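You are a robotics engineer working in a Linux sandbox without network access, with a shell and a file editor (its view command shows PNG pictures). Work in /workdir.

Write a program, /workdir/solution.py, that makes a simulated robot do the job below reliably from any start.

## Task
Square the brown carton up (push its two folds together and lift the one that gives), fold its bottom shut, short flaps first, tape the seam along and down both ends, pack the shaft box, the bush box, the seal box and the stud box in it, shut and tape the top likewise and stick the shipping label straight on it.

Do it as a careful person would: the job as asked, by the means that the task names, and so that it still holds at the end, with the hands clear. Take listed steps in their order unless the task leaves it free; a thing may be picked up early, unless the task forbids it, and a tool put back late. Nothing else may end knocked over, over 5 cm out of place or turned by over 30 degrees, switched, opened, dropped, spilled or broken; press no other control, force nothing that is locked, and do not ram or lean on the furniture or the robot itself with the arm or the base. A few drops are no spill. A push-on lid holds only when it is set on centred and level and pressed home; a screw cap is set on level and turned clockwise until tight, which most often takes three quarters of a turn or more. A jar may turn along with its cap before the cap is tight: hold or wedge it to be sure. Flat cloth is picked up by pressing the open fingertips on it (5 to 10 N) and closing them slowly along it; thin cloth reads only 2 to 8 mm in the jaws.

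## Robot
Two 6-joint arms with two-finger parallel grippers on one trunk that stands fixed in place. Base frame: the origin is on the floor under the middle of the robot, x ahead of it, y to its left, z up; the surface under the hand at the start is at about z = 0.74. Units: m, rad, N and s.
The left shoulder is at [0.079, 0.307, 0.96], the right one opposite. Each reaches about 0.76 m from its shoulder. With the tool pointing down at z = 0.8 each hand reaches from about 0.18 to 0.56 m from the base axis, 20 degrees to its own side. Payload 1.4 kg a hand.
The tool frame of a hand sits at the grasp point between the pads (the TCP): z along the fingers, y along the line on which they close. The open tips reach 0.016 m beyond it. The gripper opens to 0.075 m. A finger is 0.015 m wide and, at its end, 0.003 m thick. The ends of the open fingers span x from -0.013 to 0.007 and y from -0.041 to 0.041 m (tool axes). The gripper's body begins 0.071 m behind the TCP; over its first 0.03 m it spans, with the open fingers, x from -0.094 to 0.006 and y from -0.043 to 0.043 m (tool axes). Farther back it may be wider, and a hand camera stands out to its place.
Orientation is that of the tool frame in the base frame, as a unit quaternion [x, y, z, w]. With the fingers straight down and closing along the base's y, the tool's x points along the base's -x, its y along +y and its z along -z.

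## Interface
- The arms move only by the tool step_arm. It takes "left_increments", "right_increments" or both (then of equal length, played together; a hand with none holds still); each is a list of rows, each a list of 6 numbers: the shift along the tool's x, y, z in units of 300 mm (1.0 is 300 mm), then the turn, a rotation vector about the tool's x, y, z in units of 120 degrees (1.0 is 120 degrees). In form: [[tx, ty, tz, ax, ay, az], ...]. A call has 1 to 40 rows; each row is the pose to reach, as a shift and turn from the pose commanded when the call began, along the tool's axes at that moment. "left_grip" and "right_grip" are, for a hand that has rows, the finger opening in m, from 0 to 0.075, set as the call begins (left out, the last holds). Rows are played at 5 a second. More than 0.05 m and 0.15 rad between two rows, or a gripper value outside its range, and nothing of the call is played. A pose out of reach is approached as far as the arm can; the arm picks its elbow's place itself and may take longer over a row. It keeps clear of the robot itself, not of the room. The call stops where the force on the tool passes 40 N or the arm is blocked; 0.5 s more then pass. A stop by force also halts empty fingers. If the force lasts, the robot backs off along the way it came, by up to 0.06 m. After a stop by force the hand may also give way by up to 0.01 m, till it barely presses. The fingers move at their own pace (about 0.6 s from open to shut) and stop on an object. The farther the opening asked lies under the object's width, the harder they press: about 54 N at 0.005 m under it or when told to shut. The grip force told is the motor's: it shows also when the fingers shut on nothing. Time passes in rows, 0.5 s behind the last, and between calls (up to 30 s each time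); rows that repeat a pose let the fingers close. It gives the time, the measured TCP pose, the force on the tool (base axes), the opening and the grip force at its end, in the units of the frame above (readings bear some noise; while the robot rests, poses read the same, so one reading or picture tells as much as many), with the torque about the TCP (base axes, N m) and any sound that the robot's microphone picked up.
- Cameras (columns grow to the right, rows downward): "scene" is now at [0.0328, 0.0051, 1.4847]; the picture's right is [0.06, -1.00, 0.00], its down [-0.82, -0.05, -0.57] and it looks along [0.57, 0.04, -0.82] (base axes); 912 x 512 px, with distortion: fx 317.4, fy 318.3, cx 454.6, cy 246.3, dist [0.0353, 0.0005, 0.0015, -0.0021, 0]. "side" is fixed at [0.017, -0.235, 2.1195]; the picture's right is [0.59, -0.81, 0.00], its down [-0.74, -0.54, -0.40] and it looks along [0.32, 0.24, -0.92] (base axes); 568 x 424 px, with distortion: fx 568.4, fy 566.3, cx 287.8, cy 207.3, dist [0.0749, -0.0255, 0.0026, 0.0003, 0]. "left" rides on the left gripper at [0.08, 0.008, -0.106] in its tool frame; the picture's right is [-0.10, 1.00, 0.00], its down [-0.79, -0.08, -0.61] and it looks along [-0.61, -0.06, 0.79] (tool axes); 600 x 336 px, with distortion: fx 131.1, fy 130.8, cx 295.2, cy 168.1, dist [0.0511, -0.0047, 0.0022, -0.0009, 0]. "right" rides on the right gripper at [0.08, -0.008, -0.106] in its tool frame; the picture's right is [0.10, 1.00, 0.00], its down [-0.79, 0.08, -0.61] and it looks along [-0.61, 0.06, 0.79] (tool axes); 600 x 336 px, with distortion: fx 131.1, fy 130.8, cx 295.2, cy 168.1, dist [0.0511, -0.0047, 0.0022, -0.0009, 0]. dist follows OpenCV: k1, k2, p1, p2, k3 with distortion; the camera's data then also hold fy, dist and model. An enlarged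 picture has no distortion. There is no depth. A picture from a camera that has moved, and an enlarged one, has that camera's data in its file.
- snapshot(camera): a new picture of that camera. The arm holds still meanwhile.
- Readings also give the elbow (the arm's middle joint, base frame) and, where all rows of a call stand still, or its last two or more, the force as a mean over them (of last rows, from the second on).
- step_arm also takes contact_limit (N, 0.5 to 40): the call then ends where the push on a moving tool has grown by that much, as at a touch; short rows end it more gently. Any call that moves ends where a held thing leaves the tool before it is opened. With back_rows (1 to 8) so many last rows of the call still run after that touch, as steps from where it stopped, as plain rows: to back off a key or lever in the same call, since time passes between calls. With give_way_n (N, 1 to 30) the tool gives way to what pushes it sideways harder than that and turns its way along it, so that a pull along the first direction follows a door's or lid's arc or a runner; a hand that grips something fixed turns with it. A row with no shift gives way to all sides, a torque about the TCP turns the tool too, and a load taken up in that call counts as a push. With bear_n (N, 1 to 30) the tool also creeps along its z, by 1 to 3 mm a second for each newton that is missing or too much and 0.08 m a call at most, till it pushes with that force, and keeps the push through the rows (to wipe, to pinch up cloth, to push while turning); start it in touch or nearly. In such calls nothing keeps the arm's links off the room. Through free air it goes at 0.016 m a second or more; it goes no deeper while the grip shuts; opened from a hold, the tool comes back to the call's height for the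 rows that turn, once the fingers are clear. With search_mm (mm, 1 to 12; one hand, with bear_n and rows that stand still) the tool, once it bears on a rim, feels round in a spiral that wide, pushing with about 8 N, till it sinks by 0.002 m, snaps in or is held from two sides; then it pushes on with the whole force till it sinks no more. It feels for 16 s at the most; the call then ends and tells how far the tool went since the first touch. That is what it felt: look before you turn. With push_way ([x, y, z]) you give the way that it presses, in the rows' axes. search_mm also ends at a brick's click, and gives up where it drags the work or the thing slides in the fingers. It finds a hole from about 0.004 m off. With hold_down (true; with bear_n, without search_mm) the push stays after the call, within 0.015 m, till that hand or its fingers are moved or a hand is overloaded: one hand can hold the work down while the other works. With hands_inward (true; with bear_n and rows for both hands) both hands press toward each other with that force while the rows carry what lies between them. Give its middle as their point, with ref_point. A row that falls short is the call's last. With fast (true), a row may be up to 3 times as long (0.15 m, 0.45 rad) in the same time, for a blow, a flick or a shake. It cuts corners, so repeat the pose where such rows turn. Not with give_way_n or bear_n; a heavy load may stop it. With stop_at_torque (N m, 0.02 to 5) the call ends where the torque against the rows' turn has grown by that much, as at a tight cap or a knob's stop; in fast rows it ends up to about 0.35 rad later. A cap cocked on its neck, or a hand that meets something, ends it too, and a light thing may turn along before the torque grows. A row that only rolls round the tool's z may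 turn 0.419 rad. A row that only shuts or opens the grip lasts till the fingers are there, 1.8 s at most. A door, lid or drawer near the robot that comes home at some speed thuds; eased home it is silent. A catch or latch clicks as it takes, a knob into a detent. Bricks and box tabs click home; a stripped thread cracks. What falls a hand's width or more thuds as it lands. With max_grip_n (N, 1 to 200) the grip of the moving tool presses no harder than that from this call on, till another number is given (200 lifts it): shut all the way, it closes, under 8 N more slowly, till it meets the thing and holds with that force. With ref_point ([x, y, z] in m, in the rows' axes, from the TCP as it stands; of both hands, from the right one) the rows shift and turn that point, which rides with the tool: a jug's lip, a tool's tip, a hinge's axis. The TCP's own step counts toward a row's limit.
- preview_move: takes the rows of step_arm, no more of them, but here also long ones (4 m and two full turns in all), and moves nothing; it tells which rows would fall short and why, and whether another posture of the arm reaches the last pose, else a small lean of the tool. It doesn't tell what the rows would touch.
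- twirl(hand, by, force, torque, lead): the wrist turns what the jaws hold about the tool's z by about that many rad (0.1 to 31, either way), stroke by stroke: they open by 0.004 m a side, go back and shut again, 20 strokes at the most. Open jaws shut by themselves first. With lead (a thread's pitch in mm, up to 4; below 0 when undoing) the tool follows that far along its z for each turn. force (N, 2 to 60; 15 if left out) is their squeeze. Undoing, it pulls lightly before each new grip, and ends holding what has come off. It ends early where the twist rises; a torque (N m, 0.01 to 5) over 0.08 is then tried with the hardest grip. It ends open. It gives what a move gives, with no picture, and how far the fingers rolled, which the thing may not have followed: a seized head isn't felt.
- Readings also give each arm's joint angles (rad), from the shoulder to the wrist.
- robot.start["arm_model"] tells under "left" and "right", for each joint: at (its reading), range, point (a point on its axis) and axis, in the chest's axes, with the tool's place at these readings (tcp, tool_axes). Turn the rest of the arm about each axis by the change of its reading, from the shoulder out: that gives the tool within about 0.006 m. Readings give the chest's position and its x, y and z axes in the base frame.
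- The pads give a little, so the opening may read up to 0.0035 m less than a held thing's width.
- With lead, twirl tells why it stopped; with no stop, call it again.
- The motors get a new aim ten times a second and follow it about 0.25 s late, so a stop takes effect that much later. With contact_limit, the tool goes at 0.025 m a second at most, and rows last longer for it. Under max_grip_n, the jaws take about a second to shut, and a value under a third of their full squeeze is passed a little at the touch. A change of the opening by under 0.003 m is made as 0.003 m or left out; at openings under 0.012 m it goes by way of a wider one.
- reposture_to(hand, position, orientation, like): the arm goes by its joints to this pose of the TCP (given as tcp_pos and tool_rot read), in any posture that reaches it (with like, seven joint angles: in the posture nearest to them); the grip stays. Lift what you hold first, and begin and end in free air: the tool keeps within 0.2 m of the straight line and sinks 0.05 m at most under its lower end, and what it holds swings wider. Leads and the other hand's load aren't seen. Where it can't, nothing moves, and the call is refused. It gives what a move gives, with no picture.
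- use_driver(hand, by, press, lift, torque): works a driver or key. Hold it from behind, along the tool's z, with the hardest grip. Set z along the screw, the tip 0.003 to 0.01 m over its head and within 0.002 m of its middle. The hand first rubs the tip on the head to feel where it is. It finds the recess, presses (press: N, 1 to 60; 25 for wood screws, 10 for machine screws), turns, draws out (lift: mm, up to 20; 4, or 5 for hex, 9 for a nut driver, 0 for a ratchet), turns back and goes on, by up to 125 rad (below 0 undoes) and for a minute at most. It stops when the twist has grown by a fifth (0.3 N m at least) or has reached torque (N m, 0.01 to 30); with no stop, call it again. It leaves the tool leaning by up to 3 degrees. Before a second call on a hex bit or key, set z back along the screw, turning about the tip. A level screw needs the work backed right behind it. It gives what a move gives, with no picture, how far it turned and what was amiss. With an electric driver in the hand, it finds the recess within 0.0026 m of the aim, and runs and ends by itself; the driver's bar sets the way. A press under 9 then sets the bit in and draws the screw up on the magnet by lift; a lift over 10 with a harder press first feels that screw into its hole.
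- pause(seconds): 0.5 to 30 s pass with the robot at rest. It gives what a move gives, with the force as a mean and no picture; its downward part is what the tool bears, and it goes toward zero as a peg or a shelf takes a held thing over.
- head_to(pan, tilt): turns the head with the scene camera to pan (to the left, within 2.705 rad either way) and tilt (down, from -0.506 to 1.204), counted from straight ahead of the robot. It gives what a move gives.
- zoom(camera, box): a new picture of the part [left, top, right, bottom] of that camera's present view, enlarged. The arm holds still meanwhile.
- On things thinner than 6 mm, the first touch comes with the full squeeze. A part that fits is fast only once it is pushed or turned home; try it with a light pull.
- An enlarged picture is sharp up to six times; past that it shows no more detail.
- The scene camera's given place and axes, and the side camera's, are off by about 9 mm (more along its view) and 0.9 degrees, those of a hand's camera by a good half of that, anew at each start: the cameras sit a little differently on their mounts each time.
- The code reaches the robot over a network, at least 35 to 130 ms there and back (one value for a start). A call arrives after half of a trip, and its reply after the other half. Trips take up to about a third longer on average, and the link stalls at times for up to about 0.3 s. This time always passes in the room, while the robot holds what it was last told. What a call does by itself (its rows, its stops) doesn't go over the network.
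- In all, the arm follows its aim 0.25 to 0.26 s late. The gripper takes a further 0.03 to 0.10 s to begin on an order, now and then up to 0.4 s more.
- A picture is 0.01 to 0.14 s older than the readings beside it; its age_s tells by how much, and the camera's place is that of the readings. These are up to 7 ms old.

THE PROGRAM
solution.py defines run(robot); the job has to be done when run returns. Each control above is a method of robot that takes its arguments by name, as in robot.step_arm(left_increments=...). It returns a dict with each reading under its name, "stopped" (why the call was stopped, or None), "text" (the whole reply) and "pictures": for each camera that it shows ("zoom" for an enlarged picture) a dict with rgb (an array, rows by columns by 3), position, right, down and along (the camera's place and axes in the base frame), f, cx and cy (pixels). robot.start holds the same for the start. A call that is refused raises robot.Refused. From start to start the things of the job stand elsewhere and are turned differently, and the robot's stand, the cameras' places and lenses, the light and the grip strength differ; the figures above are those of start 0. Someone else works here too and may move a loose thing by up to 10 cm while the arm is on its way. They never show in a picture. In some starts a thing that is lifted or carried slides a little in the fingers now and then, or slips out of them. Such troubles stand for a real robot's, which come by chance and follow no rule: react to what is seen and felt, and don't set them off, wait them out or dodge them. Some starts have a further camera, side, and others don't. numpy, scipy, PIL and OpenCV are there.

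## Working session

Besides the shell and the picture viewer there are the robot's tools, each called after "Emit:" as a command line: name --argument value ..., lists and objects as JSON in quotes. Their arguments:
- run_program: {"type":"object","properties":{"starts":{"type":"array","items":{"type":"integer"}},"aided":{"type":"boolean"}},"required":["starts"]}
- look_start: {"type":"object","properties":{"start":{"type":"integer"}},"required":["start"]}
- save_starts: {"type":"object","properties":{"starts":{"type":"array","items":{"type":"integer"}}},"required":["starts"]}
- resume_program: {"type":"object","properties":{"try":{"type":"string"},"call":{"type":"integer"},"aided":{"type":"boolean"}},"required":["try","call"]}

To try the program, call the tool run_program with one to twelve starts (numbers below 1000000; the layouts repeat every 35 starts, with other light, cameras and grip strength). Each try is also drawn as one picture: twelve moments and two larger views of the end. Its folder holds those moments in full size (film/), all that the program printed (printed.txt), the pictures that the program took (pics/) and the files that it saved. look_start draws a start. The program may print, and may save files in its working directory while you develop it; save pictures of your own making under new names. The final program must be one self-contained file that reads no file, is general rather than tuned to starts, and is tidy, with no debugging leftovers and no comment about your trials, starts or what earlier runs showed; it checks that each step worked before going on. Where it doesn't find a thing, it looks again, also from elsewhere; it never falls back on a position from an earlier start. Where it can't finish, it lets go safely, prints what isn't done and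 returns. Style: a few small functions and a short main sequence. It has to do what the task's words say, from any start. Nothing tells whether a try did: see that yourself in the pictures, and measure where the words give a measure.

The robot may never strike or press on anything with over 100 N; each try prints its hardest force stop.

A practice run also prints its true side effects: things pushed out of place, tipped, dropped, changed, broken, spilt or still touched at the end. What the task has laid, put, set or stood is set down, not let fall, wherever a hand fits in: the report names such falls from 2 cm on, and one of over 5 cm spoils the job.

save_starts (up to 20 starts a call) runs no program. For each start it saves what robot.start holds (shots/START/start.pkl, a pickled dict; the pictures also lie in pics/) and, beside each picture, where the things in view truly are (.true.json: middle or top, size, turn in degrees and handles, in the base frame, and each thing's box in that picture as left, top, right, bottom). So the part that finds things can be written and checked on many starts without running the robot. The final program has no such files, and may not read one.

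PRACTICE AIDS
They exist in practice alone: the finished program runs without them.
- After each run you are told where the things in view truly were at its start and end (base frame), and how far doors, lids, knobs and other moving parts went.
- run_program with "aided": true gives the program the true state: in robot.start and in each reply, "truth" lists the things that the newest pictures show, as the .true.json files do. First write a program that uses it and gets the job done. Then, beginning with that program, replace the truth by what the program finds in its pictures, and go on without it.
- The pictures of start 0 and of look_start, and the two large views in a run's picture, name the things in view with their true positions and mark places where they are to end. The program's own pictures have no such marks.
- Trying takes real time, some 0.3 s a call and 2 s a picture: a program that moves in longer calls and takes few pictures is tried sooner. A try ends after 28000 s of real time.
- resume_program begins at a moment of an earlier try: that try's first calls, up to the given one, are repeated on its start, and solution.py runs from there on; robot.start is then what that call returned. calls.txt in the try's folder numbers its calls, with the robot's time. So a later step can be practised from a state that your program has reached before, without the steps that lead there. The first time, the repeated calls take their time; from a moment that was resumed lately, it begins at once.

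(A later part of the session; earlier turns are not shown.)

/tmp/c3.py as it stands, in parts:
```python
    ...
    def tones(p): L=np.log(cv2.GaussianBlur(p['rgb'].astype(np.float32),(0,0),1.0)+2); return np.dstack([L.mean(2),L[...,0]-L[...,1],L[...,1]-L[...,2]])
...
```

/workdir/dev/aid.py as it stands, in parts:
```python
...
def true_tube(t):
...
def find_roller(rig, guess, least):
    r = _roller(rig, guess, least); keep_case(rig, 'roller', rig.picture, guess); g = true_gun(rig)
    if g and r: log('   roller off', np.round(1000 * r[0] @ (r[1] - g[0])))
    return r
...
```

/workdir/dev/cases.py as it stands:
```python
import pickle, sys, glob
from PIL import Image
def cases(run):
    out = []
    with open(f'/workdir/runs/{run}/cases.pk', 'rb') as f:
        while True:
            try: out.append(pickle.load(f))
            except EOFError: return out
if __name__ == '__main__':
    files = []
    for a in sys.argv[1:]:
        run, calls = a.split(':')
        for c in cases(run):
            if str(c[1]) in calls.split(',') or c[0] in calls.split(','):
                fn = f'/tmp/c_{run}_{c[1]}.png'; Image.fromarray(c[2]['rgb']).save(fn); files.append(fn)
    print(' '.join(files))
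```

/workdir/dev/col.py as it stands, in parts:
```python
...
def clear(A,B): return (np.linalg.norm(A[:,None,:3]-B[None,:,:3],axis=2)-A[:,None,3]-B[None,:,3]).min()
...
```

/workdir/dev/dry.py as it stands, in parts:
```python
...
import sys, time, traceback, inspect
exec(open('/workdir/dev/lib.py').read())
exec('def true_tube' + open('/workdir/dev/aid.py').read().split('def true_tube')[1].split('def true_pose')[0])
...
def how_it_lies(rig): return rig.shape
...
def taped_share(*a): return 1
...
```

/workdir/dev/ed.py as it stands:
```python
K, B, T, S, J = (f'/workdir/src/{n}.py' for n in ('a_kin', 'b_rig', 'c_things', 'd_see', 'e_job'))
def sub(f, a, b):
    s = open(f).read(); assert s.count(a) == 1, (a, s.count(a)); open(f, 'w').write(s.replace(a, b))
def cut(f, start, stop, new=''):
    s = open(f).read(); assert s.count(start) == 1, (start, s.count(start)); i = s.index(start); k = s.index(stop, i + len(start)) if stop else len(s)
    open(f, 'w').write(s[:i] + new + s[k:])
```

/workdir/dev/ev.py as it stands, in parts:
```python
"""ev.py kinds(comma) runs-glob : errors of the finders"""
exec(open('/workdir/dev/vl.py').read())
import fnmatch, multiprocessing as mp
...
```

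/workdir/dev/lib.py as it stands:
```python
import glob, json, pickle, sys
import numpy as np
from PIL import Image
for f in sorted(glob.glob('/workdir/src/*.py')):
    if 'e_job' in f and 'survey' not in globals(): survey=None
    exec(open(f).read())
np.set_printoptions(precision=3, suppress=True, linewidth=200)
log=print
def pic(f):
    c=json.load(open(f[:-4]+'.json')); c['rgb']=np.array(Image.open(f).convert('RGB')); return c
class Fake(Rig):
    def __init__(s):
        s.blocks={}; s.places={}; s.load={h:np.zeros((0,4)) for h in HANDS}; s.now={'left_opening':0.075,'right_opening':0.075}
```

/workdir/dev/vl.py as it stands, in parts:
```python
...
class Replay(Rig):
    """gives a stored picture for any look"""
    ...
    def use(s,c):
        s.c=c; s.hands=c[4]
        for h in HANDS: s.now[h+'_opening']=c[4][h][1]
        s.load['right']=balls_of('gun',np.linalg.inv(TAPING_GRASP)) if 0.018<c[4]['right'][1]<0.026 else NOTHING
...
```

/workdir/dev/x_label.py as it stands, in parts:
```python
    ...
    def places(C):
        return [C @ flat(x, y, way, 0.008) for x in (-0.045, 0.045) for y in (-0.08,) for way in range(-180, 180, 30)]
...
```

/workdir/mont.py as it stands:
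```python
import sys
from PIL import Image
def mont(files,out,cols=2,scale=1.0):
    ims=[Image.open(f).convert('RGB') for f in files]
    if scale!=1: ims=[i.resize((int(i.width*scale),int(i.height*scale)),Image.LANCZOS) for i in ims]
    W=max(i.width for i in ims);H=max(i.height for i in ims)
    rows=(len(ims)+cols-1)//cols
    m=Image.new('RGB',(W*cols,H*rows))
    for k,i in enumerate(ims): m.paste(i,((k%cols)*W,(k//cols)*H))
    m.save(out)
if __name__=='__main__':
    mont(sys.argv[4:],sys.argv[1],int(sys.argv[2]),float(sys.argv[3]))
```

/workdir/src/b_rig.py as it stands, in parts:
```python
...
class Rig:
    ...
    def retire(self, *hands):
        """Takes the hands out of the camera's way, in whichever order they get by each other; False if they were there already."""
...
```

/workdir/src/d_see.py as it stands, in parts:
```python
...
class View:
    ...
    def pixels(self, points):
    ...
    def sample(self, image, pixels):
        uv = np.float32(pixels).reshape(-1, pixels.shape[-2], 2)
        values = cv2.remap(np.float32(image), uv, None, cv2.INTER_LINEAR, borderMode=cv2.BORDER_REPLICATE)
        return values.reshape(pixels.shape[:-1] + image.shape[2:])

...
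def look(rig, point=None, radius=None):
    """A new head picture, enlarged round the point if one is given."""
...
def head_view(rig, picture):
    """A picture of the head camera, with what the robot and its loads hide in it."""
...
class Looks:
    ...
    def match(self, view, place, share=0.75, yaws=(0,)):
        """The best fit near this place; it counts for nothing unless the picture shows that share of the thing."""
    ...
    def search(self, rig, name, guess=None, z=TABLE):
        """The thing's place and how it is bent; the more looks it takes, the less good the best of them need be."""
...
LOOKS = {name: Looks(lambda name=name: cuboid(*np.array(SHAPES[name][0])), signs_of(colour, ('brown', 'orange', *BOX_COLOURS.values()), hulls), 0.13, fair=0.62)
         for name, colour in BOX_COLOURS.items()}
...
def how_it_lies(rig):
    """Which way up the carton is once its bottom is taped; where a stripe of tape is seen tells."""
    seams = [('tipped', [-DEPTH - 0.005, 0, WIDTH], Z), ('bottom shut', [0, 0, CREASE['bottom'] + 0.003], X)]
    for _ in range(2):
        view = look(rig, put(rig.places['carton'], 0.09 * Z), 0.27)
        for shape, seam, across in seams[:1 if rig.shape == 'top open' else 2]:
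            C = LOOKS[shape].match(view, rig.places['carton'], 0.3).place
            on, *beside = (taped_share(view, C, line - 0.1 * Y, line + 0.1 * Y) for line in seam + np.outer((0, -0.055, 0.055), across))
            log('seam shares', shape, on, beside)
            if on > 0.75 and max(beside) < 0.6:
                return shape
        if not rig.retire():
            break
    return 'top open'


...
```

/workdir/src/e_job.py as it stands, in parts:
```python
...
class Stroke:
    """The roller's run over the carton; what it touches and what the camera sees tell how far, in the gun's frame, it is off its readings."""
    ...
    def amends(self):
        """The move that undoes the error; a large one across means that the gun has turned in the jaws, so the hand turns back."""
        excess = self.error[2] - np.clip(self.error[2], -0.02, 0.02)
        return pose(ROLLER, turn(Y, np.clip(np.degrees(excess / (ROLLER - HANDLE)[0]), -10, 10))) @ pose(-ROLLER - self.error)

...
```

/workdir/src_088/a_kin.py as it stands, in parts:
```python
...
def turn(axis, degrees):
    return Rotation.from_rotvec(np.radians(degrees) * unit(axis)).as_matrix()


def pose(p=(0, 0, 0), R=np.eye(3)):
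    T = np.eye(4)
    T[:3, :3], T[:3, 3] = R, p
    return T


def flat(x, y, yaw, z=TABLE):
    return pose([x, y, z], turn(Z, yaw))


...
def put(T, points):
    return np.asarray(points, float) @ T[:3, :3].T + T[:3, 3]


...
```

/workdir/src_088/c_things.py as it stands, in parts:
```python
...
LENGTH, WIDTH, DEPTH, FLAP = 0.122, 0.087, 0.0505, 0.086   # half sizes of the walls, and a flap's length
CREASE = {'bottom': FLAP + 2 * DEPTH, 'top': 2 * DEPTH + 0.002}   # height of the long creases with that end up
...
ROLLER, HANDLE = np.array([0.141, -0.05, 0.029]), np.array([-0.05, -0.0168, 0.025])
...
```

```bash
cd /workdir; cat > /tmp/h.py <<'E'
import sys
exec(open('/workdir/dev/vl.py').read())
import re
out=[]
log=lambda *a: out.append((a[1][:3], round(float(a[2]),2), [round(float(x),2) for x in a[3]])) if a[0]=='seam shares' else None
for run in sys.argv[1:]:
    cs=cases(run); o=open(f'/workdir/runs/{run}/o.txt').read()
    m8=re.search(r'== 8 .*?call (\d+)',o); m9=re.search(r'== 9 .*?call (\d+)',o)
    if not m8: continue
    a=int(m8[1]); b=int(m9[1]) if m9 else a+200
    last=-9
    for c in cs:
        if a<=c[1]<=b and c[0].startswith('fit') and c[1]>last+1:
            last=c[1]
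            f=true_tube(c[3]); C=flat(*f['c'][:2],np.degrees(np.arctan2(-f['l'][0],f['l'][1])))
            rig=Replay(); rig.use(c); rig.mount,rig.grey=c[6]; rig.wide=c[2]; rig.places['carton']=C; rig.shape='tipped'; rig.retire=lambda *a: False
            view=head_view(rig,c[2]); look=lambda *a,**k: view
            out.clear()
            try: r=how_it_lies(rig)
            except Exception as e: r=repr(e)
            print(run,c[1],c[0],'axis z',round(f['a'][2],2),'->',r,out,flush=True)
E
(timeout 100 python3 /tmp/h.py $(ls runs | grep ^088 | head -6) > /tmp/h1.txt 2>&1 &); timeout 100 python3 /tmp/h.py $(ls runs | grep ^088 | tail -6) > /tmp/h2.txt 2>&1; sleep 3; cat /tmp/h1.txt /tmp/h2.txt
```

```text
088_start152 360 fit tipped axis z 1.0 -> bottom shut [('tip', 0.0, [0.0, 0.0]), ('bot', 1.0, [0.0, 0.0])]
088_start152 379 fit bottom shut axis z 1.0 -> bottom shut [('tip', 0.0, [0.07, 0.0]), ('bot', 1.0, [0.0, 0.0])]
088_start152 381 fit bottom shut axis z 1.0 -> bottom shut [('tip', 0.0, [0.42, 0.0]), ('bot', 1.0, [0.0, 0.0])]
088_start152 393 fit bottom shut axis z 1.0 -> bottom shut [('tip', 0.0, [0.32, 0.0]), ('bot', 1.0, [0.0, 0.0])]
088_start152 406 fit tipped axis z -0.24 -> top open [('tip', 1.0, [1.0, 0.0]), ('bot', 0.0, [0.0, 0.0])]
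088_start152 409 fit tipped axis z -0.24 -> top open [('tip', 1.0, [1.0, 0.0]), ('bot', 0.0, [0.0, 0.0])]
088_start152 425 fit tipped axis z -1.0 -> top open [('tip', 0.0, [0.92, 0.0]), ('bot', 0.0, [0.0, 0.0])]
088_start152 429 fit tipped axis z -1.0 -> top open [('tip', 0.0, [0.9, 0.0]), ('bot', 0.0, [0.0, 0.0])]
088_start162 463 fit tipped axis z 1.0 -> bottom shut [('tip', 0.0, [0.0, 0.0]), ('bot', 1.0, [0.0, 0.0])]
088_start162 480 fit bottom shut axis z 1.0 -> bottom shut [('tip', 0.0, [0.02, 0.0]), ('bot', 1.0, [0.0, 0.0])]
088_start162 489 fit bottom shut axis z 1.0 -> bottom shut [('tip', 0.0, [0.02, 0.0]), ('bot', 1.0, [0.0, 0.0])]
088_start162 502 fit tipped axis z 0.0 -> tipped [('tip', 1.0, [0.55, 0.0])]
088_start162 516 fit tipped axis z -1.0 -> top open [('tip', 0.0, [0.8, 0.0]), ('bot', 0.0, [0.0, 0.0])]
088_start162 521 fit tipped axis z -1.0 -> top open [('tip', 0.0, [0.22, 0.0]), ('bot', 0.0, [0.0, 0.0])]
088_start164 378 fit tipped axis z 1.0 -> bottom shut [('tip', 0.0, [0.0, 0.0]), ('bot', 1.0, [0.0, 0.0])]
088_start164 396 fit bottom shut axis z 1.0 -> bottom shut [('tip', 0.0, [0.12, 0.0]), ('bot', 1.0, [0.0, 0.0])]
088_start164 398 fit bottom shut axis z 1.0 -> bottom shut [('tip', 0.0, [0.25, 0.0]), ('bot', 1.0, [0.0, 0.0])]
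088_start164 400 fit bottom shut axis z 1.0 -> bottom shut [('tip', 0.0, [0.32, 0.0]), ('bot', 1.0, [0.0, 0.0])]
088_start164 402 fit bottom shut axis z 1.0 -> bottom shut [('tip', 0.0, [0.25, 0.0]), ('bot', 1.0, [0.0, 0.0])]
088_start164 415 fit tipped axis z 0.0 -> top open [('tip', 1.0, [0.87, 0.0]), ('bot', 0.0, [0.0, 0.0])]
088_start164 429 fit tipped axis z -1.0 -> top open [('tip', 0.0, [0.82, 0.0]), ('bot', 0.0, [0.0, 0.0])]
088_start164 432 fit tipped axis z -1.0 -> top open [('tip', 0.0, [0.95, 0.0]), ('bot', 0.0, [0.0, 0.0])]
088_start167 396 fit tipped axis z 1.0 -> bottom shut [('tip', 0.0, [0.0, 0.0]), ('bot', 1.0, [0.0, 0.0])]
088_start167 415 fit bottom shut axis z 1.0 -> bottom shut [('tip', 0.0, [0.0, 0.0]), ('bot', 1.0, [0.0, 0.0])]
088_start167 425 fit bottom shut axis z 1.0 -> bottom shut [('tip', 0.0, [0.0, 0.0]), ('bot', 1.0, [0.0, 0.0])]
088_start167 438 fit tipped axis z 0.0 -> tipped [('tip', 1.0, [0.2, 0.0])]
088_start167 452 fit tipped axis z -1.0 -> top open [('tip', 0.0, [0.0, 0.0]), ('bot', 0.17, [0.0, 0.0])]
088_start167 455 fit tipped axis z -1.0 -> top open [('tip', 0.0, [0.07, 0.0]), ('bot', 0.2, [0.0, 0.0])]
088_start170 351 fit tipped axis z 1.0 -> bottom shut [('tip', 0.0, [0.0, 0.0]), ('bot', 1.0, [0.0, 0.0])]
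088_start170 370 fit bottom shut axis z 1.0 -> bottom shut [('tip', 0.0, [0.0, 0.0]), ('bot', 1.0, [0.0, 0.0])]
088_start170 383 fit tipped axis z -1.0 -> bottom shut [('tip', 0.0, [0.0, 0.0]), ('bot', 0.9, [0.0, 0.0])]
088_start170 395 fit bottom shut axis z -1.0 -> bottom shut [('tip', 0.0, [0.0, 0.0]), ('bot', 0.9, [0.0, 0.0])]
088_start170 407 fit bottom shut axis z -1.0 -> bottom shut [('tip', 0.0, [0.0, 0.0]), ('bot', 0.92, [0.0, 0.0])]
088_start170 419 fit bottom shut axis z -1.0 -> bottom shut [('tip', 0.0, [0.0, 0.0]), ('bot', 0.95, [0.0, 0.0])]
088_start170 433 fit tipped axis z 0.0 -> top open [('tip', 0.02, [0.0, 0.05]), ('bot', 0.0, [0.0, 0.0])]
088_start170 436 fit tipped axis z 0.0 -> top open [('tip', 0.0, [0.0, 0.05]), ('bot', 0.0, [0.0, 0.0])]
088_start170 439 fit top open axis z 0.0 -> top open [('tip', 0.0, [0.0, 0.0]), ('bot', 0.0, [0.0, 0.0])]
088_start170 441 fit top open axis z 0.0 -> top open [('tip', 0.0, [0.0, 0.0]), ('bot', 0.0, [0.0, 0.0])]
088_start170 444 fit top open axis z 0.0 -> top open [('tip', 0.0, [0.0, 0.0]), ('bot', 0.0, [0.0, 0.0])]
088_start170 446 fit top open axis z 0.0 -> top open [('tip', 0.0, [0.0, 0.0]), ('bot', 0.0, [0.0, 0.0])]
088_start170 449 fit top open axis z 0.0 -> top open [('tip', 0.0, [0.0, 0.0]), ('bot', 0.0, [0.0, 0.0])]
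088_start170 451 fit top open axis z 0.0 -> top open [('tip', 0.0, [0.0, 0.0]), ('bot', 0.0, [0.0, 0.0])]
088_start170 455 fit tipped axis z 0.0 -> top open [('tip', 0.0, [0.0, 0.05]), ('bot', 0.0, [0.0, 0.0])]
088_start170 458 fit top open axis z 0.0 -> top open [('tip', 0.0, [0.0, 0.0]), ('bot', 0.0, [0.0, 0.0])]
088_start170 460 fit top open axis z 0.0 -> top open [('tip', 0.0, [0.0, 0.05]), ('bot', 0.0, [0.0, 0.0])]
088_start170 463 fit top open axis z 0.0 -> top open [('tip', 0.0, [0.0, 0.0]), ('bot', 0.0, [0.0, 0.0])]
088_start170 465 fit top open axis z 0.0 -> top open [('tip', 0.0, [0.0, 0.0]), ('bot', 0.0, [0.0, 0.0])]
088_start170 468 fit top open axis z 0.0 -> top open [('tip', 0.0, [0.0, 0.0]), ('bot', 0.0, [0.0, 0.0])]
088_start170 470 fit top open axis z 0.0 -> top open [('tip', 0.0, [0.0, 0.0]), ('bot', 0.0, [0.0, 0.0])]
088_start170 474 fit tipped axis z 0.0 -> top open [('tip', 0.0, [0.0, 0.05]), ('bot', 0.0, [0.0, 0.0])]
088_start170 477 fit top open axis z 0.0 -> top open [('tip', 0.0, [0.0, 0.05]), ('bot', 0.0, [0.05, 0.0])]
088_start170 479 fit top open axis z 0.0 -> top open [('tip', 0.0, [0.0, 0.0]), ('bot', 0.0, [0.0, 0.0])]
088_start170 482 fit top open axis z 0.0 -> top open [('tip', 0.0, [0.0, 0.0]), ('bot', 0.0, [0.0, 0.0])]
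088_start170 484 fit top open axis z 0.0 -> top open [('tip', 0.0, [0.0, 0.0]), ('bot', 0.0, [0.0, 0.0])]
088_start170 487 fit top open axis z 0.0 -> top open [('tip', 0.0, [0.0, 0.0]), ('bot', 0.0, [0.0, 0.0])]
088_start170 489 fit top open axis z 0.0 -> top open [('tip', 0.0, [0.0, 0.0]), ('bot', 0.0, [0.0, 0.0])]
088_start171 336 fit tipped axis z 1.0 -> bottom shut [('tip', 0.0, [0.0, 0.0]), ('bot', 1.0, [0.0, 0.0])]
088_start171 353 fit bottom shut axis z 1.0 -> bottom shut [('tip', 0.0, [0.2, 0.0]), ('bot', 1.0, [0.0, 0.0])]
088_start171 362 fit bottom shut axis z 1.0 -> bottom shut [('tip', 0.0, [0.27, 0.0]), ('bot', 1.0, [0.0, 0.0])]
088_start171 375 fit tipped axis z 0.0 -> top open [('tip', 1.0, [0.8, 0.0]), ('bot', 0.0, [0.0, 0.0])]
088_start171 389 fit tipped axis z -1.0 -> top open [('tip', 0.0, [0.65, 0.0]), ('bot', 0.0, [0.0, 0.0])]
088_start171 392 fit tipped axis z -1.0 -> top open [('tip', 0.0, [0.57, 0.0]), ('bot', 0.02, [0.0, 0.0])]
088_start173 367 fit tipped axis z 1.0 -> bottom shut [('tip', 0.0, [0.0, 0.0]), ('bot', 1.0, [0.0, 0.0])]
088_start173 384 fit bottom shut axis z 1.0 -> bottom shut [('tip', 0.0, [0.15, 0.0]), ('bot', 1.0, [0.0, 0.0])]
088_start173 386 fit bottom shut axis z 1.0 -> bottom shut [('tip', 0.0, [0.25, 0.0]), ('bot', 1.0, [0.0, 0.0])]
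088_start173 388 fit bottom shut axis z 1.0 -> bottom shut [('tip', 0.0, [0.35, 0.0]), ('bot', 1.0, [0.0, 0.0])]
088_start173 390 fit bottom shut axis z 1.0 -> bottom shut [('tip', 0.0, [0.47, 0.0]), ('bot', 1.0, [0.0, 0.0])]
088_start173 403 fit tipped axis z 0.0 -> tipped [('tip', 1.0, [0.35, 0.0])]
088_start173 416 fit tipped axis z -0.87 -> top open [('tip', 0.0, [0.0, 0.0]), ('bot', 0.0, [0.0, 0.0])]
088_start173 419 fit tipped axis z -1.0 -> top open [('tip', 0.0, [0.07, 0.0]), ('bot', 0.05, [0.0, 0.0])]
088_start175 422 fit tipped axis z 1.0 -> bottom shut [('tip', 0.0, [0.0, 0.0]), ('bot', 1.0, [0.0, 0.0])]
088_start175 442 fit bottom shut axis z 1.0 -> bottom shut [('tip', 0.0, [0.0, 0.0]), ('bot', 1.0, [0.0, 0.0])]
088_start175 452 fit bottom shut axis z 1.0 -> bottom shut [('tip', 0.0, [0.0, 0.0]), ('bot', 1.0, [0.0, 0.0])]
088_start175 465 fit tipped axis z 0.0 -> tipped [('tip', 1.0, [0.0, 0.0])]
088_start175 479 fit tipped axis z -1.0 -> top open [('tip', 0.0, [0.0, 0.0]), ('bot', 0.32, [0.0, 0.0])]
088_start175 482 fit tipped axis z -1.0 -> top open [('tip', 0.0, [0.0, 0.0]), ('bot', 0.15, [0.0, 0.0])]
088_start177 337 fit tipped axis z 1.0 -> bottom shut [('tip', 0.0, [0.0, 0.0]), ('bot', 1.0, [0.0, 0.0])]
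088_start177 354 fit bottom shut axis z 1.0 -> bottom shut [('tip', 0.0, [0.0, 0.0]), ('bot', 1.0, [0.0, 0.0])]
088_start177 365 fit bottom shut axis z 1.0 -> bottom shut [('tip', 0.0, [0.02, 0.0]), ('bot', 1.0, [0.0, 0.0])]
088_start177 378 fit tipped axis z 0.0 -> top open [('tip', 1.0, [0.92, 0.0]), ('bot', 0.0, [0.0, 0.0])]
088_start177 392 fit tipped axis z -1.0 -> bottom shut [('tip', 0.0, [1.0, 0.0]), ('bot', 0.82, [0.0, 0.02])]
088_start177 395 fit tipped axis z -1.0 -> bottom shut [('tip', 0.0, [0.97, 0.0]), ('bot', 0.87, [0.0, 0.0])]
088_start181 375 fit tipped axis z 1.0 -> bottom shut [('tip', 0.0, [0.0, 0.0]), ('bot', 1.0, [0.0, 0.0])]
088_start181 394 fit bottom shut axis z 1.0 -> bottom shut [('tip', 0.0, [0.0, 0.0]), ('bot', 1.0, [0.0, 0.0])]
088_start181 396 fit bottom shut axis z 1.0 -> bottom shut [('tip', 0.0, [0.0, 0.0]), ('bot', 1.0, [0.0, 0.0])]
088_start181 398 fit bottom shut axis z 1.0 -> bottom shut [('tip', 0.0, [0.05, 0.0]), ('bot', 1.0, [0.0, 0.0])]
088_start181 411 fit tipped axis z 0.0 -> tipped [('tip', 1.0, [0.05, 0.0])]
088_start181 425 fit tipped axis z -1.0 -> top open [('tip', 0.0, [0.0, 0.0]), ('bot', 0.0, [0.0, 0.0])]
088_start181 428 fit tipped axis z -1.0 -> top open [('tip', 0.0, [0.05, 0.0]), ('bot', 0.0, [0.0, 0.0])]
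088_start183 435 fit tipped axis z 1.0 -> bottom shut [('tip', 0.0, [0.0, 0.0]), ('bot', 1.0, [0.0, 0.0])]
088_start183 453 fit bottom shut axis z 1.0 -> bottom shut [('tip', 0.0, [0.0, 0.0]), ('bot', 1.0, [0.0, 0.0])]
088_start183 462 fit bottom shut axis z 1.0 -> bottom shut [('tip', 0.0, [0.0, 0.0]), ('bot', 1.0, [0.0, 0.0])]
088_start183 475 fit tipped axis z 0.0 -> tipped [('tip', 1.0, [0.0, 0.0])]
088_start183 489 fit tipped axis z -1.0 -> top open [('tip', 0.0, [0.0, 0.0]), ('bot', 0.12, [0.0, 0.0])]
088_start183 494 fit tipped axis z -1.0 -> top open [('tip', 0.0, [0.0, 0.0]), ('bot', 0.12, [0.0, 0.0])]
```

```bash
cd /workdir; grep -n "def how_it_lies" -A18 src_088/d_see.py; sed -n 1,135p src/d_see.py
```

```text
616:def how_it_lies(rig):
617-    """Which way up the carton is once its bottom is taped; where the tape is seen tells."""
618-    seams = [('tipped', [-DEPTH - 0.005, 0, WIDTH]), ('bottom shut', [0, 0, CREASE['bottom'] + 0.003])]
619-    for _ in range(2):
620-        view = look(rig, put(rig.places['carton'], 0.09 * Z), 0.27)
621-        for shape, seam in seams[:1 if rig.shape == 'top open' else 2]:
622-            if taped_share(view, LOOKS[shape].match(view, rig.places['carton'], 0.3).place, seam - 0.1 * Y, seam + 0.1 * Y) > 0.75:
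623-                return shape
624-        if not rig.retire():
625-            break
626-    return 'top open'
627-
628-
629-def is_packed(rig, C, name):
630-    """Whether the left hand's camera, or else the head's, sees the box inside the carton."""
631-    def sees(view):
632-        inner = view.cover(put(C, face([-0.075, -0.11, BOXES[name][2]], 0.15 * X, 0.22 * Y))[None])
633-        inner &= view.cover(put(C, face([-WIDTH, -LENGTH, CREASE['top'] + FLAP], 2 * WIDTH * X, 2 * LENGTH * Y))[None])
634-        return (inner & view.shows(colour)).sum() > least


# ---------------------------------------------------------------- seeing

# Colours by brightness (against the wood), red over green and green over blue (against grey), all as logarithms.
COLOURS = {
    'grey': lambda bright, red, yellow: np.hypot(red - 0.03, yellow - 0.03) < 0.19,
    'white': lambda bright, red, yellow: (np.hypot(red - 0.03, yellow - 0.03) < 0.19) & (bright > 0.15),
    'black': lambda bright, red, yellow: (bright < -0.75) & (yellow < 0.45) & (red < 0.35),
    'brown': lambda bright, red, yellow: (abs(red - 0.26) < 0.15) & (abs(yellow - 0.43) < 0.22),
    'orange': lambda bright, red, yellow: (red > 0.32) & (yellow > 1.5 * red + 0.03),
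    'red': lambda bright, red, yellow: (red > yellow + 0.25) | (red > 0.6) & (red > 0.9 * yellow),
    'reddish': lambda bright, red, yellow: (red > yellow + 0.05) & (red > 0.15),
    'blue': lambda bright, red, yellow: yellow < -0.2,
    'green': lambda bright, red, yellow: (red < -0.15) & (yellow > 0.24),
    'yellow': lambda bright, red, yellow: (red < 0.32) & (yellow > 0.75)}
PLATE = np.array([0.156, 0.409, 0.89])   # the front left corner of the plate that carries the arms


class View:
    """A picture with its camera; grey is how a grey thing looks in it."""

    def __init__(self, picture, error=np.eye(4), grey=(0, 0, 0)):
        self.eye = pose(picture['position'], np.column_stack([picture[k] for k in ('right', 'down', 'along')])) @ error
        self.focus = np.array([picture['f'], picture.get('fy', picture['f'])])
        self.middle = np.array([picture['cx'], picture['cy']])
        self.lens = np.array(picture.get('dist', np.zeros(5)), float)
        light = np.log(cv2.GaussianBlur(np.float32(picture['rgb']), (0, 0), 1.1) + 2)
        self.tones = np.dstack([light.mean(2), -np.diff(light)]) - np.float32(grey)
        self.size = np.array(light.shape[1::-1])
        brown = self.shows('brown')
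        self.tones[..., 0] -= np.percentile(self.tones[brown, 0], 65) if brown.sum() > 500 else np.median(self.tones[..., 0])
        self.hidden = np.zeros_like(brown)

    def shows(self, colour):
        return COLOURS[colour](*np.moveaxis(self.tones, -1, 0))

    def pinkness(self):
        """Above zero on card, below it on wood."""
        return 1.5 * self.tones[..., 1] - self.tones[..., 2] + 0.08

    def pixels(self, points):
        d = (np.asarray(points, float) - self.eye[:3, 3]) @ self.eye[:3, :3]
        x, y = (np.clip(d[..., k] / np.maximum(d[..., 2], 0.02), -3, 3) for k in (0, 1))
        k1, k2, p1, p2, k3 = self.lens
        r = x * x + y * y
        s = 1 + r * (k1 + r * (k2 + r * k3))
        bent = np.stack([x * s + 2 * p1 * x * y + p2 * (r + 2 * x * x), y * s + p1 * (r + 2 * y * y) + 2 * p2 * x * y], -1)
        return self.middle + self.focus * bent

    def sample(self, image, pixels):
        uv = np.float32(pixels).reshape(-1, pixels.shape[-2], 2)
        values = cv2.remap(np.float32(image), uv, None, cv2.INTER_LINEAR, borderMode=cv2.BORDER_REPLICATE)
        return values.reshape(pixels.shape[:-1] + image.shape[2:])

    def contains(self, pixels):
        return ((pixels > 0) & (pixels < self.size - 1)).all(-1)

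    def plan(self, mask, z, step=0.004):
        """A mask of the picture laid on a level plane, and where each of its cells lies."""
        points = np.stack(np.meshgrid(np.arange(0.1, 1.05, step), np.arange(-0.85, 0.85, step), z, indexing='ij'), -1)[:, :, 0]
        pixels = self.pixels(points)
        return (self.sample(mask, pixels) > 0.5) & self.contains(pixels), points

    def cover(self, faces, shrink=1):
        """The pixels that these four-sided faces fill, in a picture that many times smaller."""
        mask = np.zeros(-(-self.size[::-1] // shrink), np.uint8)
        for corners in np.int32(np.round(16 * self.pixels(faces) / shrink)):
            cv2.fillConvexPoly(mask, corners, 1, shift=4)
        return mask.view(bool)

    def shade(self, balls):
        """The pixels that these balls fill."""
        mask = np.zeros(self.size[::-1], np.uint8)
        depths = (balls[:, :3] - self.eye[:3, 3]) @ self.eye[:3, 2]
        for centre, radius in zip(self.pixels(balls[:, :3]), self.focus[0] * (balls[:, 3] + 0.018) / np.maximum(depths, 0.05)):
            cv2.circle(mask, tuple(map(int, centre)), int(radius), 1, -1)
        return mask.view(bool)


def look(rig, point=None, radius=None):
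    """A new head picture, enlarged round the point if one is given."""
    if point is None:
        rig.wide = rig.call('snapshot', camera='scene')['pictures']['scene']
        return head_view(rig, rig.wide)
    wide = View(rig.wide, rig.mount)
    half = min(wide.size[1] / 2, wide.focus[1] * radius / np.linalg.norm(point - wide.eye[:3, 3])) * wide.size / wide.size[1]
    middle = np.clip(wide.pixels(point), half, wide.size - half)
    box = [int(round(v)) for v in (*(middle - half), *(middle + half))]
    return head_view(rig, rig.call('zoom', camera='scene', box=box)['pictures']['zoom'])


def head_view(rig, picture):
    """A picture of the head camera, with what the robot and its loads hide in it."""
    view = View(picture, rig.mount, rig.grey)
    view.hidden = view.cover(face(PLATE * [1, -1, 1] + 0.004 * X, -0.15 * X, 2 * PLATE[1] * Y)[None])
    for hand in HANDS:
        balls = arm_balls(hand, joints(hand, rig.at(hand)), rig.riding(hand))[0]
        dull = view.shows('grey') | view.shows('black')
        view.hidden |= dull & (view.shade(np.vstack([balls[:10], np.r_[shoulder(hand), 0.07]])) | view.shade(balls[10:]) & ~view.shows('white'))
        if len(rig.load[hand]):
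            view.hidden |= view.shade(balls[-len(rig.load[hand]):]) & ~view.shows('brown')
    view.hidden = ndimage.binary_dilation(view.hidden, iterations=2)
    return view


def hand_view(rig, hand):
    """A new picture of a hand's camera, whose colour cast is told by the wood and the card in it."""
    picture = rig.call('snapshot', camera=hand)['pictures'][hand]
    view = View(picture)
    view = View(picture, grey=(np.median(view.tones[view.shows('brown')], 0) - [0, 0.27, 0.48]) * [0, 1, 1] if view.shows('brown').any() else 0 * Z)
    view.hidden = (view.shows('grey') | view.shows('black')) & ~view.shows('white')
    return view


def patches(mask, least=1):
    """The connected parts of a mask, the largest first."""
    labels, _ = ndimage.label(mask)
    sizes = np.bincount(labels.ravel())
    return [labels == i for i in np.argsort(-sizes) if i and sizes[i] >= least]


# ---------------------------------------------------------------- fitting shapes to pictures

def face(corner, a, b):
    return np.add(corner, [0 * a, a, a + b, b])


def cuboid(low, high):
    a, b, c = np.diag(np.subtract(high, low))
    return np.array([face(low + c, a, b), face(low, a, c), face(low, b, c), face(low + b, a, c), face(low + a, b, c)])


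def disc(centre, radius):
    rim = np.array([centre + radius * turn(Z, a) @ X for a in range(0, 361, 30)])
```

```bash
cd /workdir; python3 mont.py v/a.png 3 0.55 $(python3 dev/cases.py 088_start170:383,370 088_start177:378,392 088_start152:406 088_start164:415 | tr ' ' '\n' | uniq)
```

```text
(no output)
```

View /workdir/v/a.png

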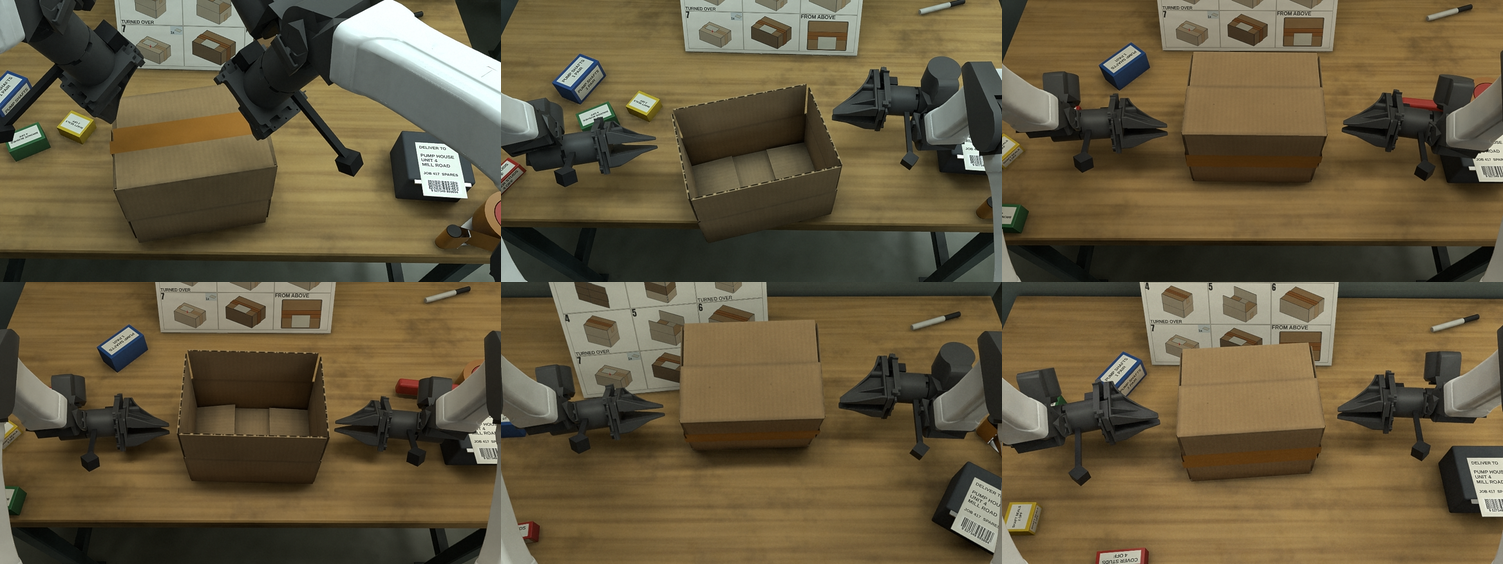

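```bash
cd /workdir; python3 - <<'E'
exec(open('dev/ed.py').read())
cut(S, 'def how_it_lies(rig):', 'def is_packed', '''def how_it_lies(rig):
    """Which way up the carton is once its bottom is taped; where the tape is seen tells, and on top it is well lit."""
    seams = [('tipped', [-DEPTH - 0.005, 0, WIDTH], -9), ('bottom shut', [0, 0, CREASE['bottom'] + 0.003], -0.6)]
    for _ in range(2):
        view = look(rig, put(rig.places['carton'], 0.09 * Z), 0.27)
        for shape, seam, least in seams[:1 if rig.shape == 'top open' else 2]:
            C, ends = LOOKS[shape].match(view, rig.places['carton'], 0.3).place, (seam - 0.1 * Y, seam + 0.1 * Y)
            light = np.percentile(view.sample(view.tones[..., 0], view.pixels(put(C, np.linspace(*ends, 40)[None]))), 75)
            log('seam shares', shape, taped_share(view, C, *ends), [light])
            if taped_share(view, C, *ends) > 0.75 and light > least:
                return shape
        if not rig.retire():
            break
    return 'top open'


''')
E
(timeout 100 python3 /tmp/h.py $(ls runs | grep -E '^08[78]' | head -12) > /tmp/h1.txt 2>&1 &); timeout 100 python3 /tmp/h.py $(ls runs | grep -E '^08[78]' | tail -12) > /tmp/h2.txt 2>&1; sleep 3; cat /tmp/h1.txt /tmp/h2.txt | python3 -c "
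import sys,re,collections
d=collections.defaultdict(list)
for l in sys.stdin:
    m=re.search(r'axis z (\S+) -> (.*?) (\[.*)',l)
    if not m: print(l); continue
    z=round(float(m[1])); v=eval(m[3]); d[z,m[2]].append((v[-1][1],v[-1][2][0],l[:17]))
for k,v in d.items(): print(k,len(v),sorted(set(x[:2] for x in v if x[0]>0.4),key=lambda x:x[1]), set(x[2][:12] for x in v) if len(v)<40 else '')
"
```

```text
(1, 'bottom shut') 58 [(1.0, -0.42), (1.0, -0.38), (1.0, -0.37), (1.0, -0.36), (1.0, -0.35), (1.0, -0.34), (1.0, -0.33), (1.0, -0.32), (1.0, -0.31), (1.0, -0.3), (1.0, -0.27), (1.0, -0.26), (1.0, -0.25), (0.96, -0.2), (1.0, -0.2), (1.0, -0.18), (1.0, -0.17), (1.0, -0.16), (1.0, -0.15), (1.0, -0.14), (1.0, -0.13), (1.0, -0.12), (1.0, -0.11), (1.0, -0.1), (1.0, -0.09)] 
(0, 'tipped') 19 [(1.0, -1.06), (1.0, -0.98), (1.0, -0.97), (1.0, -0.96), (1.0, -0.9), (1.0, -0.88), (1.0, -0.87), (1.0, -0.86), (1.0, -0.85), (1.0, -0.84), (1.0, -0.83), (1.0, -0.82), (1.0, -0.81), (1.0, -0.8)] {'087_start169', '088_start152', '087_start151', '088_start162', '088_start183', '087_start145', '087_start153', '088_start171', '087_start159', '087_start149', '088_start173', '088_start167', '088_start181', '088_start164', '088_start177', '088_start175'}
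(-1, 'top open') 36 [(0.9, -1.19), (0.95, -1.17), (0.92, -1.15), (0.67, -0.92), (0.87, -0.91), (0.9, -0.9), (0.62, -0.87), (0.55, -0.87), (0.82, -0.84), (0.62, -0.77)] {'087_start169', '088_start173', '088_start152', '087_start151', '088_start162', '088_start183', '087_start145', '087_start153', '088_start171', '087_start159', '087_start149', '088_start170', '088_start167', '088_start181', '088_start164', '088_start177', '088_start175'}
(-1, 'tipped') 1 [(1.0, -1.01)] {'087_start159'}
(0, 'top open') 22 [] {'088_start170'}
(1, 'top open') 2 [(1.0, -0.86), (1.0, -0.75)] {'088_start177'}
```

```bash
cd /workdir; grep -h -E "088_start177|087_start159" /tmp/h1.txt /tmp/h2.txt; python3 mont.py v/a.png 3 0.55 $(python3 dev/cases.py 088_start177:337,354,365 | tr ' ' '\n' | uniq) $(python3 dev/cases.py 087_start159:$(grep -h 087_start159 /tmp/h?.txt | grep -E "axis z -[01].[0-9]* -> tipped" | awk '{print $2}' | paste -sd,) | tr ' ' '\n' | uniq)
```

```text
087_start159 328 fit tipped axis z 1.0 -> bottom shut [('tip', 0.0, [-0.54]), ('bot', 1.0, [-0.1])]
087_start159 344 fit bottom shut axis z 1.0 -> bottom shut [('tip', 0.15, [-0.75]), ('bot', 1.0, [-0.38])]
087_start159 346 fit bottom shut axis z 1.0 -> bottom shut [('tip', 0.02, [-0.8]), ('bot', 1.0, [-0.17])]
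087_start159 359 fit tipped axis z 0.0 -> tipped [('tip', 1.0, [-0.97])]
087_start159 373 fit tipped axis z -1.0 -> top open [('tip', 0.27, [-0.78]), ('bot', 0.62, [-0.77])]
087_start159 376 fit tipped axis z -1.0 -> top open [('tip', 0.42, [-0.85]), ('bot', 0.62, [-0.87])]
087_start159 379 fit top open axis z -1.0 -> tipped [('tip', 1.0, [-1.01])]
088_start177 337 fit tipped axis z 1.0 -> bottom shut [('tip', 0.0, [-0.5]), ('bot', 1.0, [-0.37])]
088_start177 354 fit bottom shut axis z 1.0 -> top open [('tip', 0.0, [-0.72]), ('bot', 1.0, [-0.75])]
088_start177 365 fit bottom shut axis z 1.0 -> top open [('tip', 0.0, [-0.77]), ('bot', 1.0, [-0.86])]
088_start177 378 fit tipped axis z 0.0 -> tipped [('tip', 1.0, [-0.98])]
088_start177 392 fit tipped axis z -1.0 -> top open [('tip', 0.0, [-0.78]), ('bot', 0.82, [-0.84])]
088_start177 395 fit tipped axis z -1.0 -> top open [('tip', 0.0, [-0.81]), ('bot', 0.87, [-0.91])]
```

View /workdir/v/a.png

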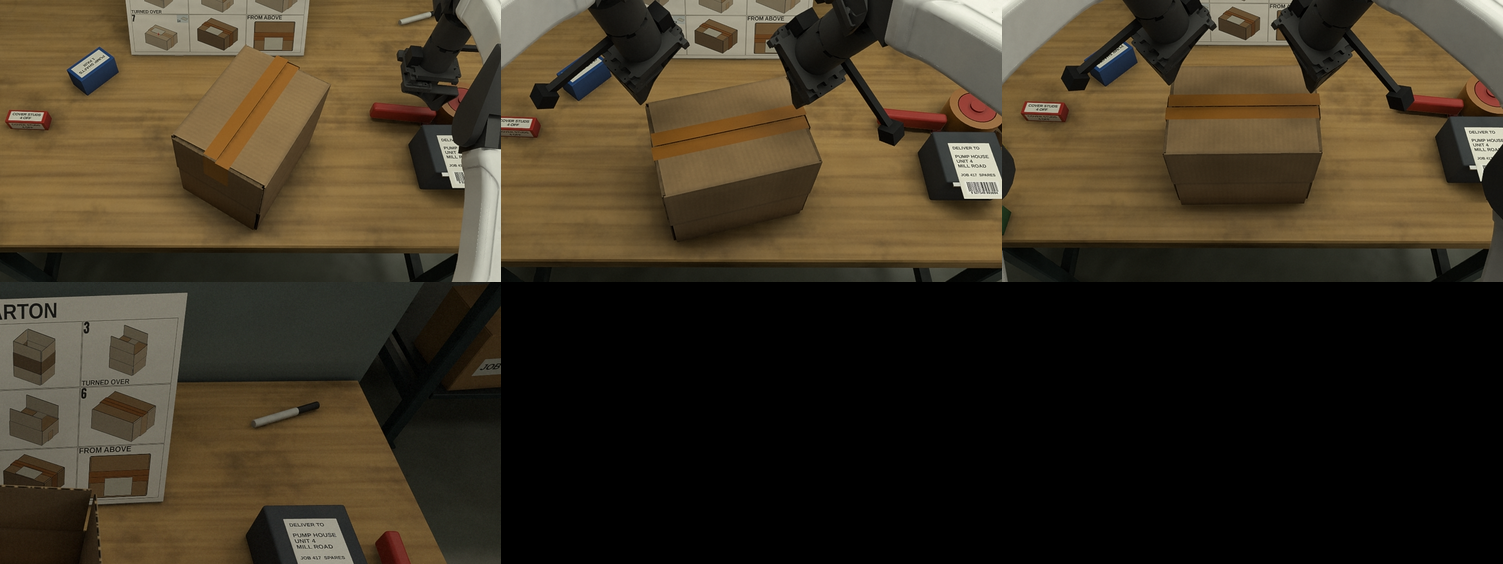

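```bash
cd /workdir; python3 - <<'E'
exec(open('dev/ed.py').read())
sub(S, "light = np.percentile(view.sample(view.tones[..., 0], view.pixels(put(C, np.linspace(*ends, 40)[None]))), 75)",
       "band = np.linspace(*ends, 40) + np.outer((-0.015, 0.015, 0.035), X)[:, None]\n            light = np.percentile(view.sample(view.tones[..., 0], view.pixels(put(C, band))), 70)")
E
(timeout 100 python3 /tmp/h.py $(ls runs | grep -E '^08[578]' | head -16) > /tmp/h1.txt 2>&1 &); timeout 100 python3 /tmp/h.py $(ls runs | grep -E '^08[578]' | tail -n +17) > /tmp/h2.txt 2>&1; sleep 3; cat /tmp/h1.txt /tmp/h2.txt | python3 -c "
import sys,re,collections
d=collections.defaultdict(list)
for l in sys.stdin:
    m=re.search(r'axis z (\S+) -> (.*?) (\[.*)',l)
    if not m: print(l); continue
    z=round(float(m[1])); v=eval(m[3]) or [(0,0,[0])]; d[z,m[2]].append((v[-1][1],v[-1][2][0],l[:17]))
for k,v in d.items(): print(k,len(v),sorted(set(x[:2] for x in v if x[0]>0.4),key=lambda x:x[1]), set(x[2][:12] for x in v) if len(v)<5 else '')
"
```

```text
(1, 'bottom shut') 60 [(1.0, -0.34), (1.0, -0.29), (1.0, -0.28), (1.0, -0.26), (1.0, -0.25), (1.0, -0.24), (1.0, -0.23), (1.0, -0.22), (1.0, -0.21), (0.96, -0.2), (1.0, -0.2), (1.0, -0.19), (1.0, -0.18), (1.0, -0.17), (1.0, -0.15), (1.0, -0.14), (1.0, -0.13), (1.0, -0.11), (1.0, -0.1), (1.0, -0.06), (1.0, -0.04), (1.0, 0.01), (1.0, 0.02), (1.0, 0.03), (1.0, 0.04), (1.0, 0.05), (1.0, 0.06), (1.0, 0.07)] 
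(0, 'tipped') 19 [(1.0, -0.8), (1.0, -0.79), (1.0, -0.78), (1.0, -0.77), (1.0, -0.74), (1.0, -0.7), (1.0, -0.68), (1.0, -0.67), (1.0, -0.66), (1.0, -0.65), (1.0, -0.63), (1.0, -0.61), (1.0, -0.57), (1.0, 0.03), (1.0, 0.04)] 
(-1, 'top open') 36 [(0.9, -0.86), (0.95, -0.85), (0.92, -0.85), (0.87, -0.84), (0.62, -0.79), (0.82, -0.77), (0.62, -0.71), (0.67, -0.7), (0.9, -0.7), (0.55, -0.63)] 
(-1, 'tipped') 1 [(1.0, -1.01)] {'087_start159'}
(0, 'top open') 22 [] 
```

```bash
cd /workdir; python3 - <<'E'
exec(open('dev/ed.py').read())
sub(S, "CREASE['bottom'] + 0.003], -0.6)]", "CREASE['bottom'] + 0.003], -0.5)]")
exec(open('dev/lib.py').read())
for th in (-20, -12, -5, 5, 12, 20):
    s = Stroke(None, None, 'top'); Rr = pose(HANDLE, turn(Y, th)) @ pose(-HANDLE); s.error = put(Rr, ROLLER) - ROLLER
    real = s.amends() @ Rr
    print(th, s.error, 'roller off', put(real, ROLLER) - ROLLER, 'turn', np.degrees(Rotation.from_matrix(real[:3,:3]).as_rotvec()))
E
diff src_088/d_see.py src/d_see.py; diff src_088/b_rig.py src/b_rig.py; grep -n "def find_carton" -A32 src/d_see.py
```

```text
-20 [-0.013  0.     0.065] roller off [ 0.  0. -0.] turn [  0. -10.   0.]
-12 [-0.005  0.     0.04 ] roller off [ 0.  0. -0.] turn [ 0.    -6.113  0.   ]
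-5 [-0.001 -0.     0.017] roller off [ 0.  0. -0.] turn [ 0. -5.  0.]
5 [-0.    -0.    -0.017] roller off [0. 0. 0.] turn [0. 5. 0.]
12 [-0.003  0.    -0.04 ] roller off [ 0.  0. -0.] turn [0.    6.061 0.   ]
20 [-0.01   0.    -0.066] roller off [ 0.  0. -0.] turn [ 0. 10.  0.]
321c321
<                     yield self.check(rig, moved(about, point), 0.5, range(10 - self.period // 2, self.period // 2, 20))
---
>                     yield self.check(rig, moved(about, point), 0.35 if pan else 0.5, range(10 - self.period // 2, self.period // 2, 20))
564c564,567
<     rig.skew, rig.flaps = bends[0], dict(zip(('left', 'right', 'far', 'near'), bends[1:]))
---
>     flaps = ('left', 'right', 'far', 'near')
>     if not -50 < yaw_of(C) < 130:
>         C, flaps = C @ pose(R=turn(Z, 180)), ('right', 'left', 'near', 'far')
>     rig.skew, rig.flaps = bends[0], dict(zip(flaps, bends[1:]))
617,618c620,621
<     """Which way up the carton is once its bottom is taped; where the tape is seen tells."""
<     seams = [('tipped', [-DEPTH - 0.005, 0, WIDTH]), ('bottom shut', [0, 0, CREASE['bottom'] + 0.003])]
---
>     """Which way up the carton is once its bottom is taped; where the tape is seen tells, and on top it is well lit."""
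>     seams = [('tipped', [-DEPTH - 0.005, 0, WIDTH], -9), ('bottom shut', [0, 0, CREASE['bottom'] + 0.003], -0.5)]
621,622c624,629
<         for shape, seam in seams[:1 if rig.shape == 'top open' else 2]:
<             if taped_share(view, LOOKS[shape].match(view, rig.places['carton'], 0.3).place, seam - 0.1 * Y, seam + 0.1 * Y) > 0.75:
---
>         for shape, seam, least in seams[:1 if rig.shape == 'top open' else 2]:
>             C, ends = LOOKS[shape].match(view, rig.places['carton'], 0.3).place, (seam - 0.1 * Y, seam + 0.1 * Y)
>             band = np.linspace(*ends, 40) + np.outer((-0.015, 0.015, 0.035), X)[:, None]
>             light = np.percentile(view.sample(view.tones[..., 0], view.pixels(put(C, band))), 70)
>             log('seam shares', shape, taped_share(view, C, *ends), [light])
>             if taped_share(view, C, *ends) > 0.75 and light > least:
21c21
<         self.blocks, self.places, self.holds, self.grasps, self.missed, self.heard = {}, {}, {}, {}, {}, ''
---
>         self.blocks, self.places, self.holds, self.grasps, self.missed, self.tried, self.heard = {}, {}, {}, {}, {}, [], ''
561:def find_carton(rig, shape=None):
562-    """Where the squared carton is, which must be in this shape or else in its last; its skew and how its flaps stand are kept too."""
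563-    C, bends = LOOKS[shape or rig.shape].search(rig, 'carton', rig.places['carton'])
564-    flaps = ('left', 'right', 'far', 'near')
565-    if not -50 < yaw_of(C) < 130:
566-        C, flaps = C @ pose(R=turn(Z, 180)), ('right', 'left', 'near', 'far')
567-    rig.skew, rig.flaps = bends[0], dict(zip(flaps, bends[1:]))
568-    return note(rig, 'carton', C, shape or rig.shape)
569-
570-
571-def find_held_carton(rig, shape):
572-    """Where the carton is while a hand holds it; if too little of it shows, where it was last seen."""
573-    found = LOOKS[shape].check(rig, rig.places['carton'], 0.3)
574-    return note(rig, 'carton', found.place if found.quality > 0.65 else rig.places['carton'], shape)
575-
576-
577-def find_roller(rig, guess, least):
578-    """Two ways across the line of sight to the middle of the gun's roller, and a point on that line; None if its black end is hidden."""
579-    R, view = (rig.at('right') @ np.linalg.inv(TAPING_GRASP))[:3, :3], look(rig, guess, 0.11)
580-    end = view.cover(put(pose(guess, R), np.vstack([disc(up * Z, 0.012) for up in (0.0245, 0.027)])))
581-    ring = ndimage.binary_dilation(end, iterations=9) & ~ndimage.binary_dilation(end, iterations=3)
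582-    box = ndimage.find_objects(np.uint8(ring))[0]
583-
584-    def share(mask, where):
585-        return cv2.matchTemplate(np.float32(mask), np.float32(where[box] / where.sum()), cv2.TM_CCORR)
586-
587-    black = view.shows('black')
588-    scores = (share(black, end) - share(black, ring)) * (share(view.shows('brown') | view.shows('orange'), ring) > 0.3)
589-    shifts = np.stack(np.meshgrid(np.arange(scores.shape[1]) - box[1].start, np.arange(scores.shape[0]) - box[0].start), -1)
590-    shifts = shifts / view.focus * ((guess - view.eye[:3, 3]) @ view.eye[:3, 2])
591-    scores = cv2.GaussianBlur(scores, (0, 0), 1.5) * (np.linalg.norm(shifts, axis=-1) < 0.038)
592-    point = guess + view.eye[:3, :2] @ shifts[np.unravel_index(scores.argmax(), scores.shape)]
593-    log('   roller', scores.max().round(2), ((point - guess) * 1000).round())
```

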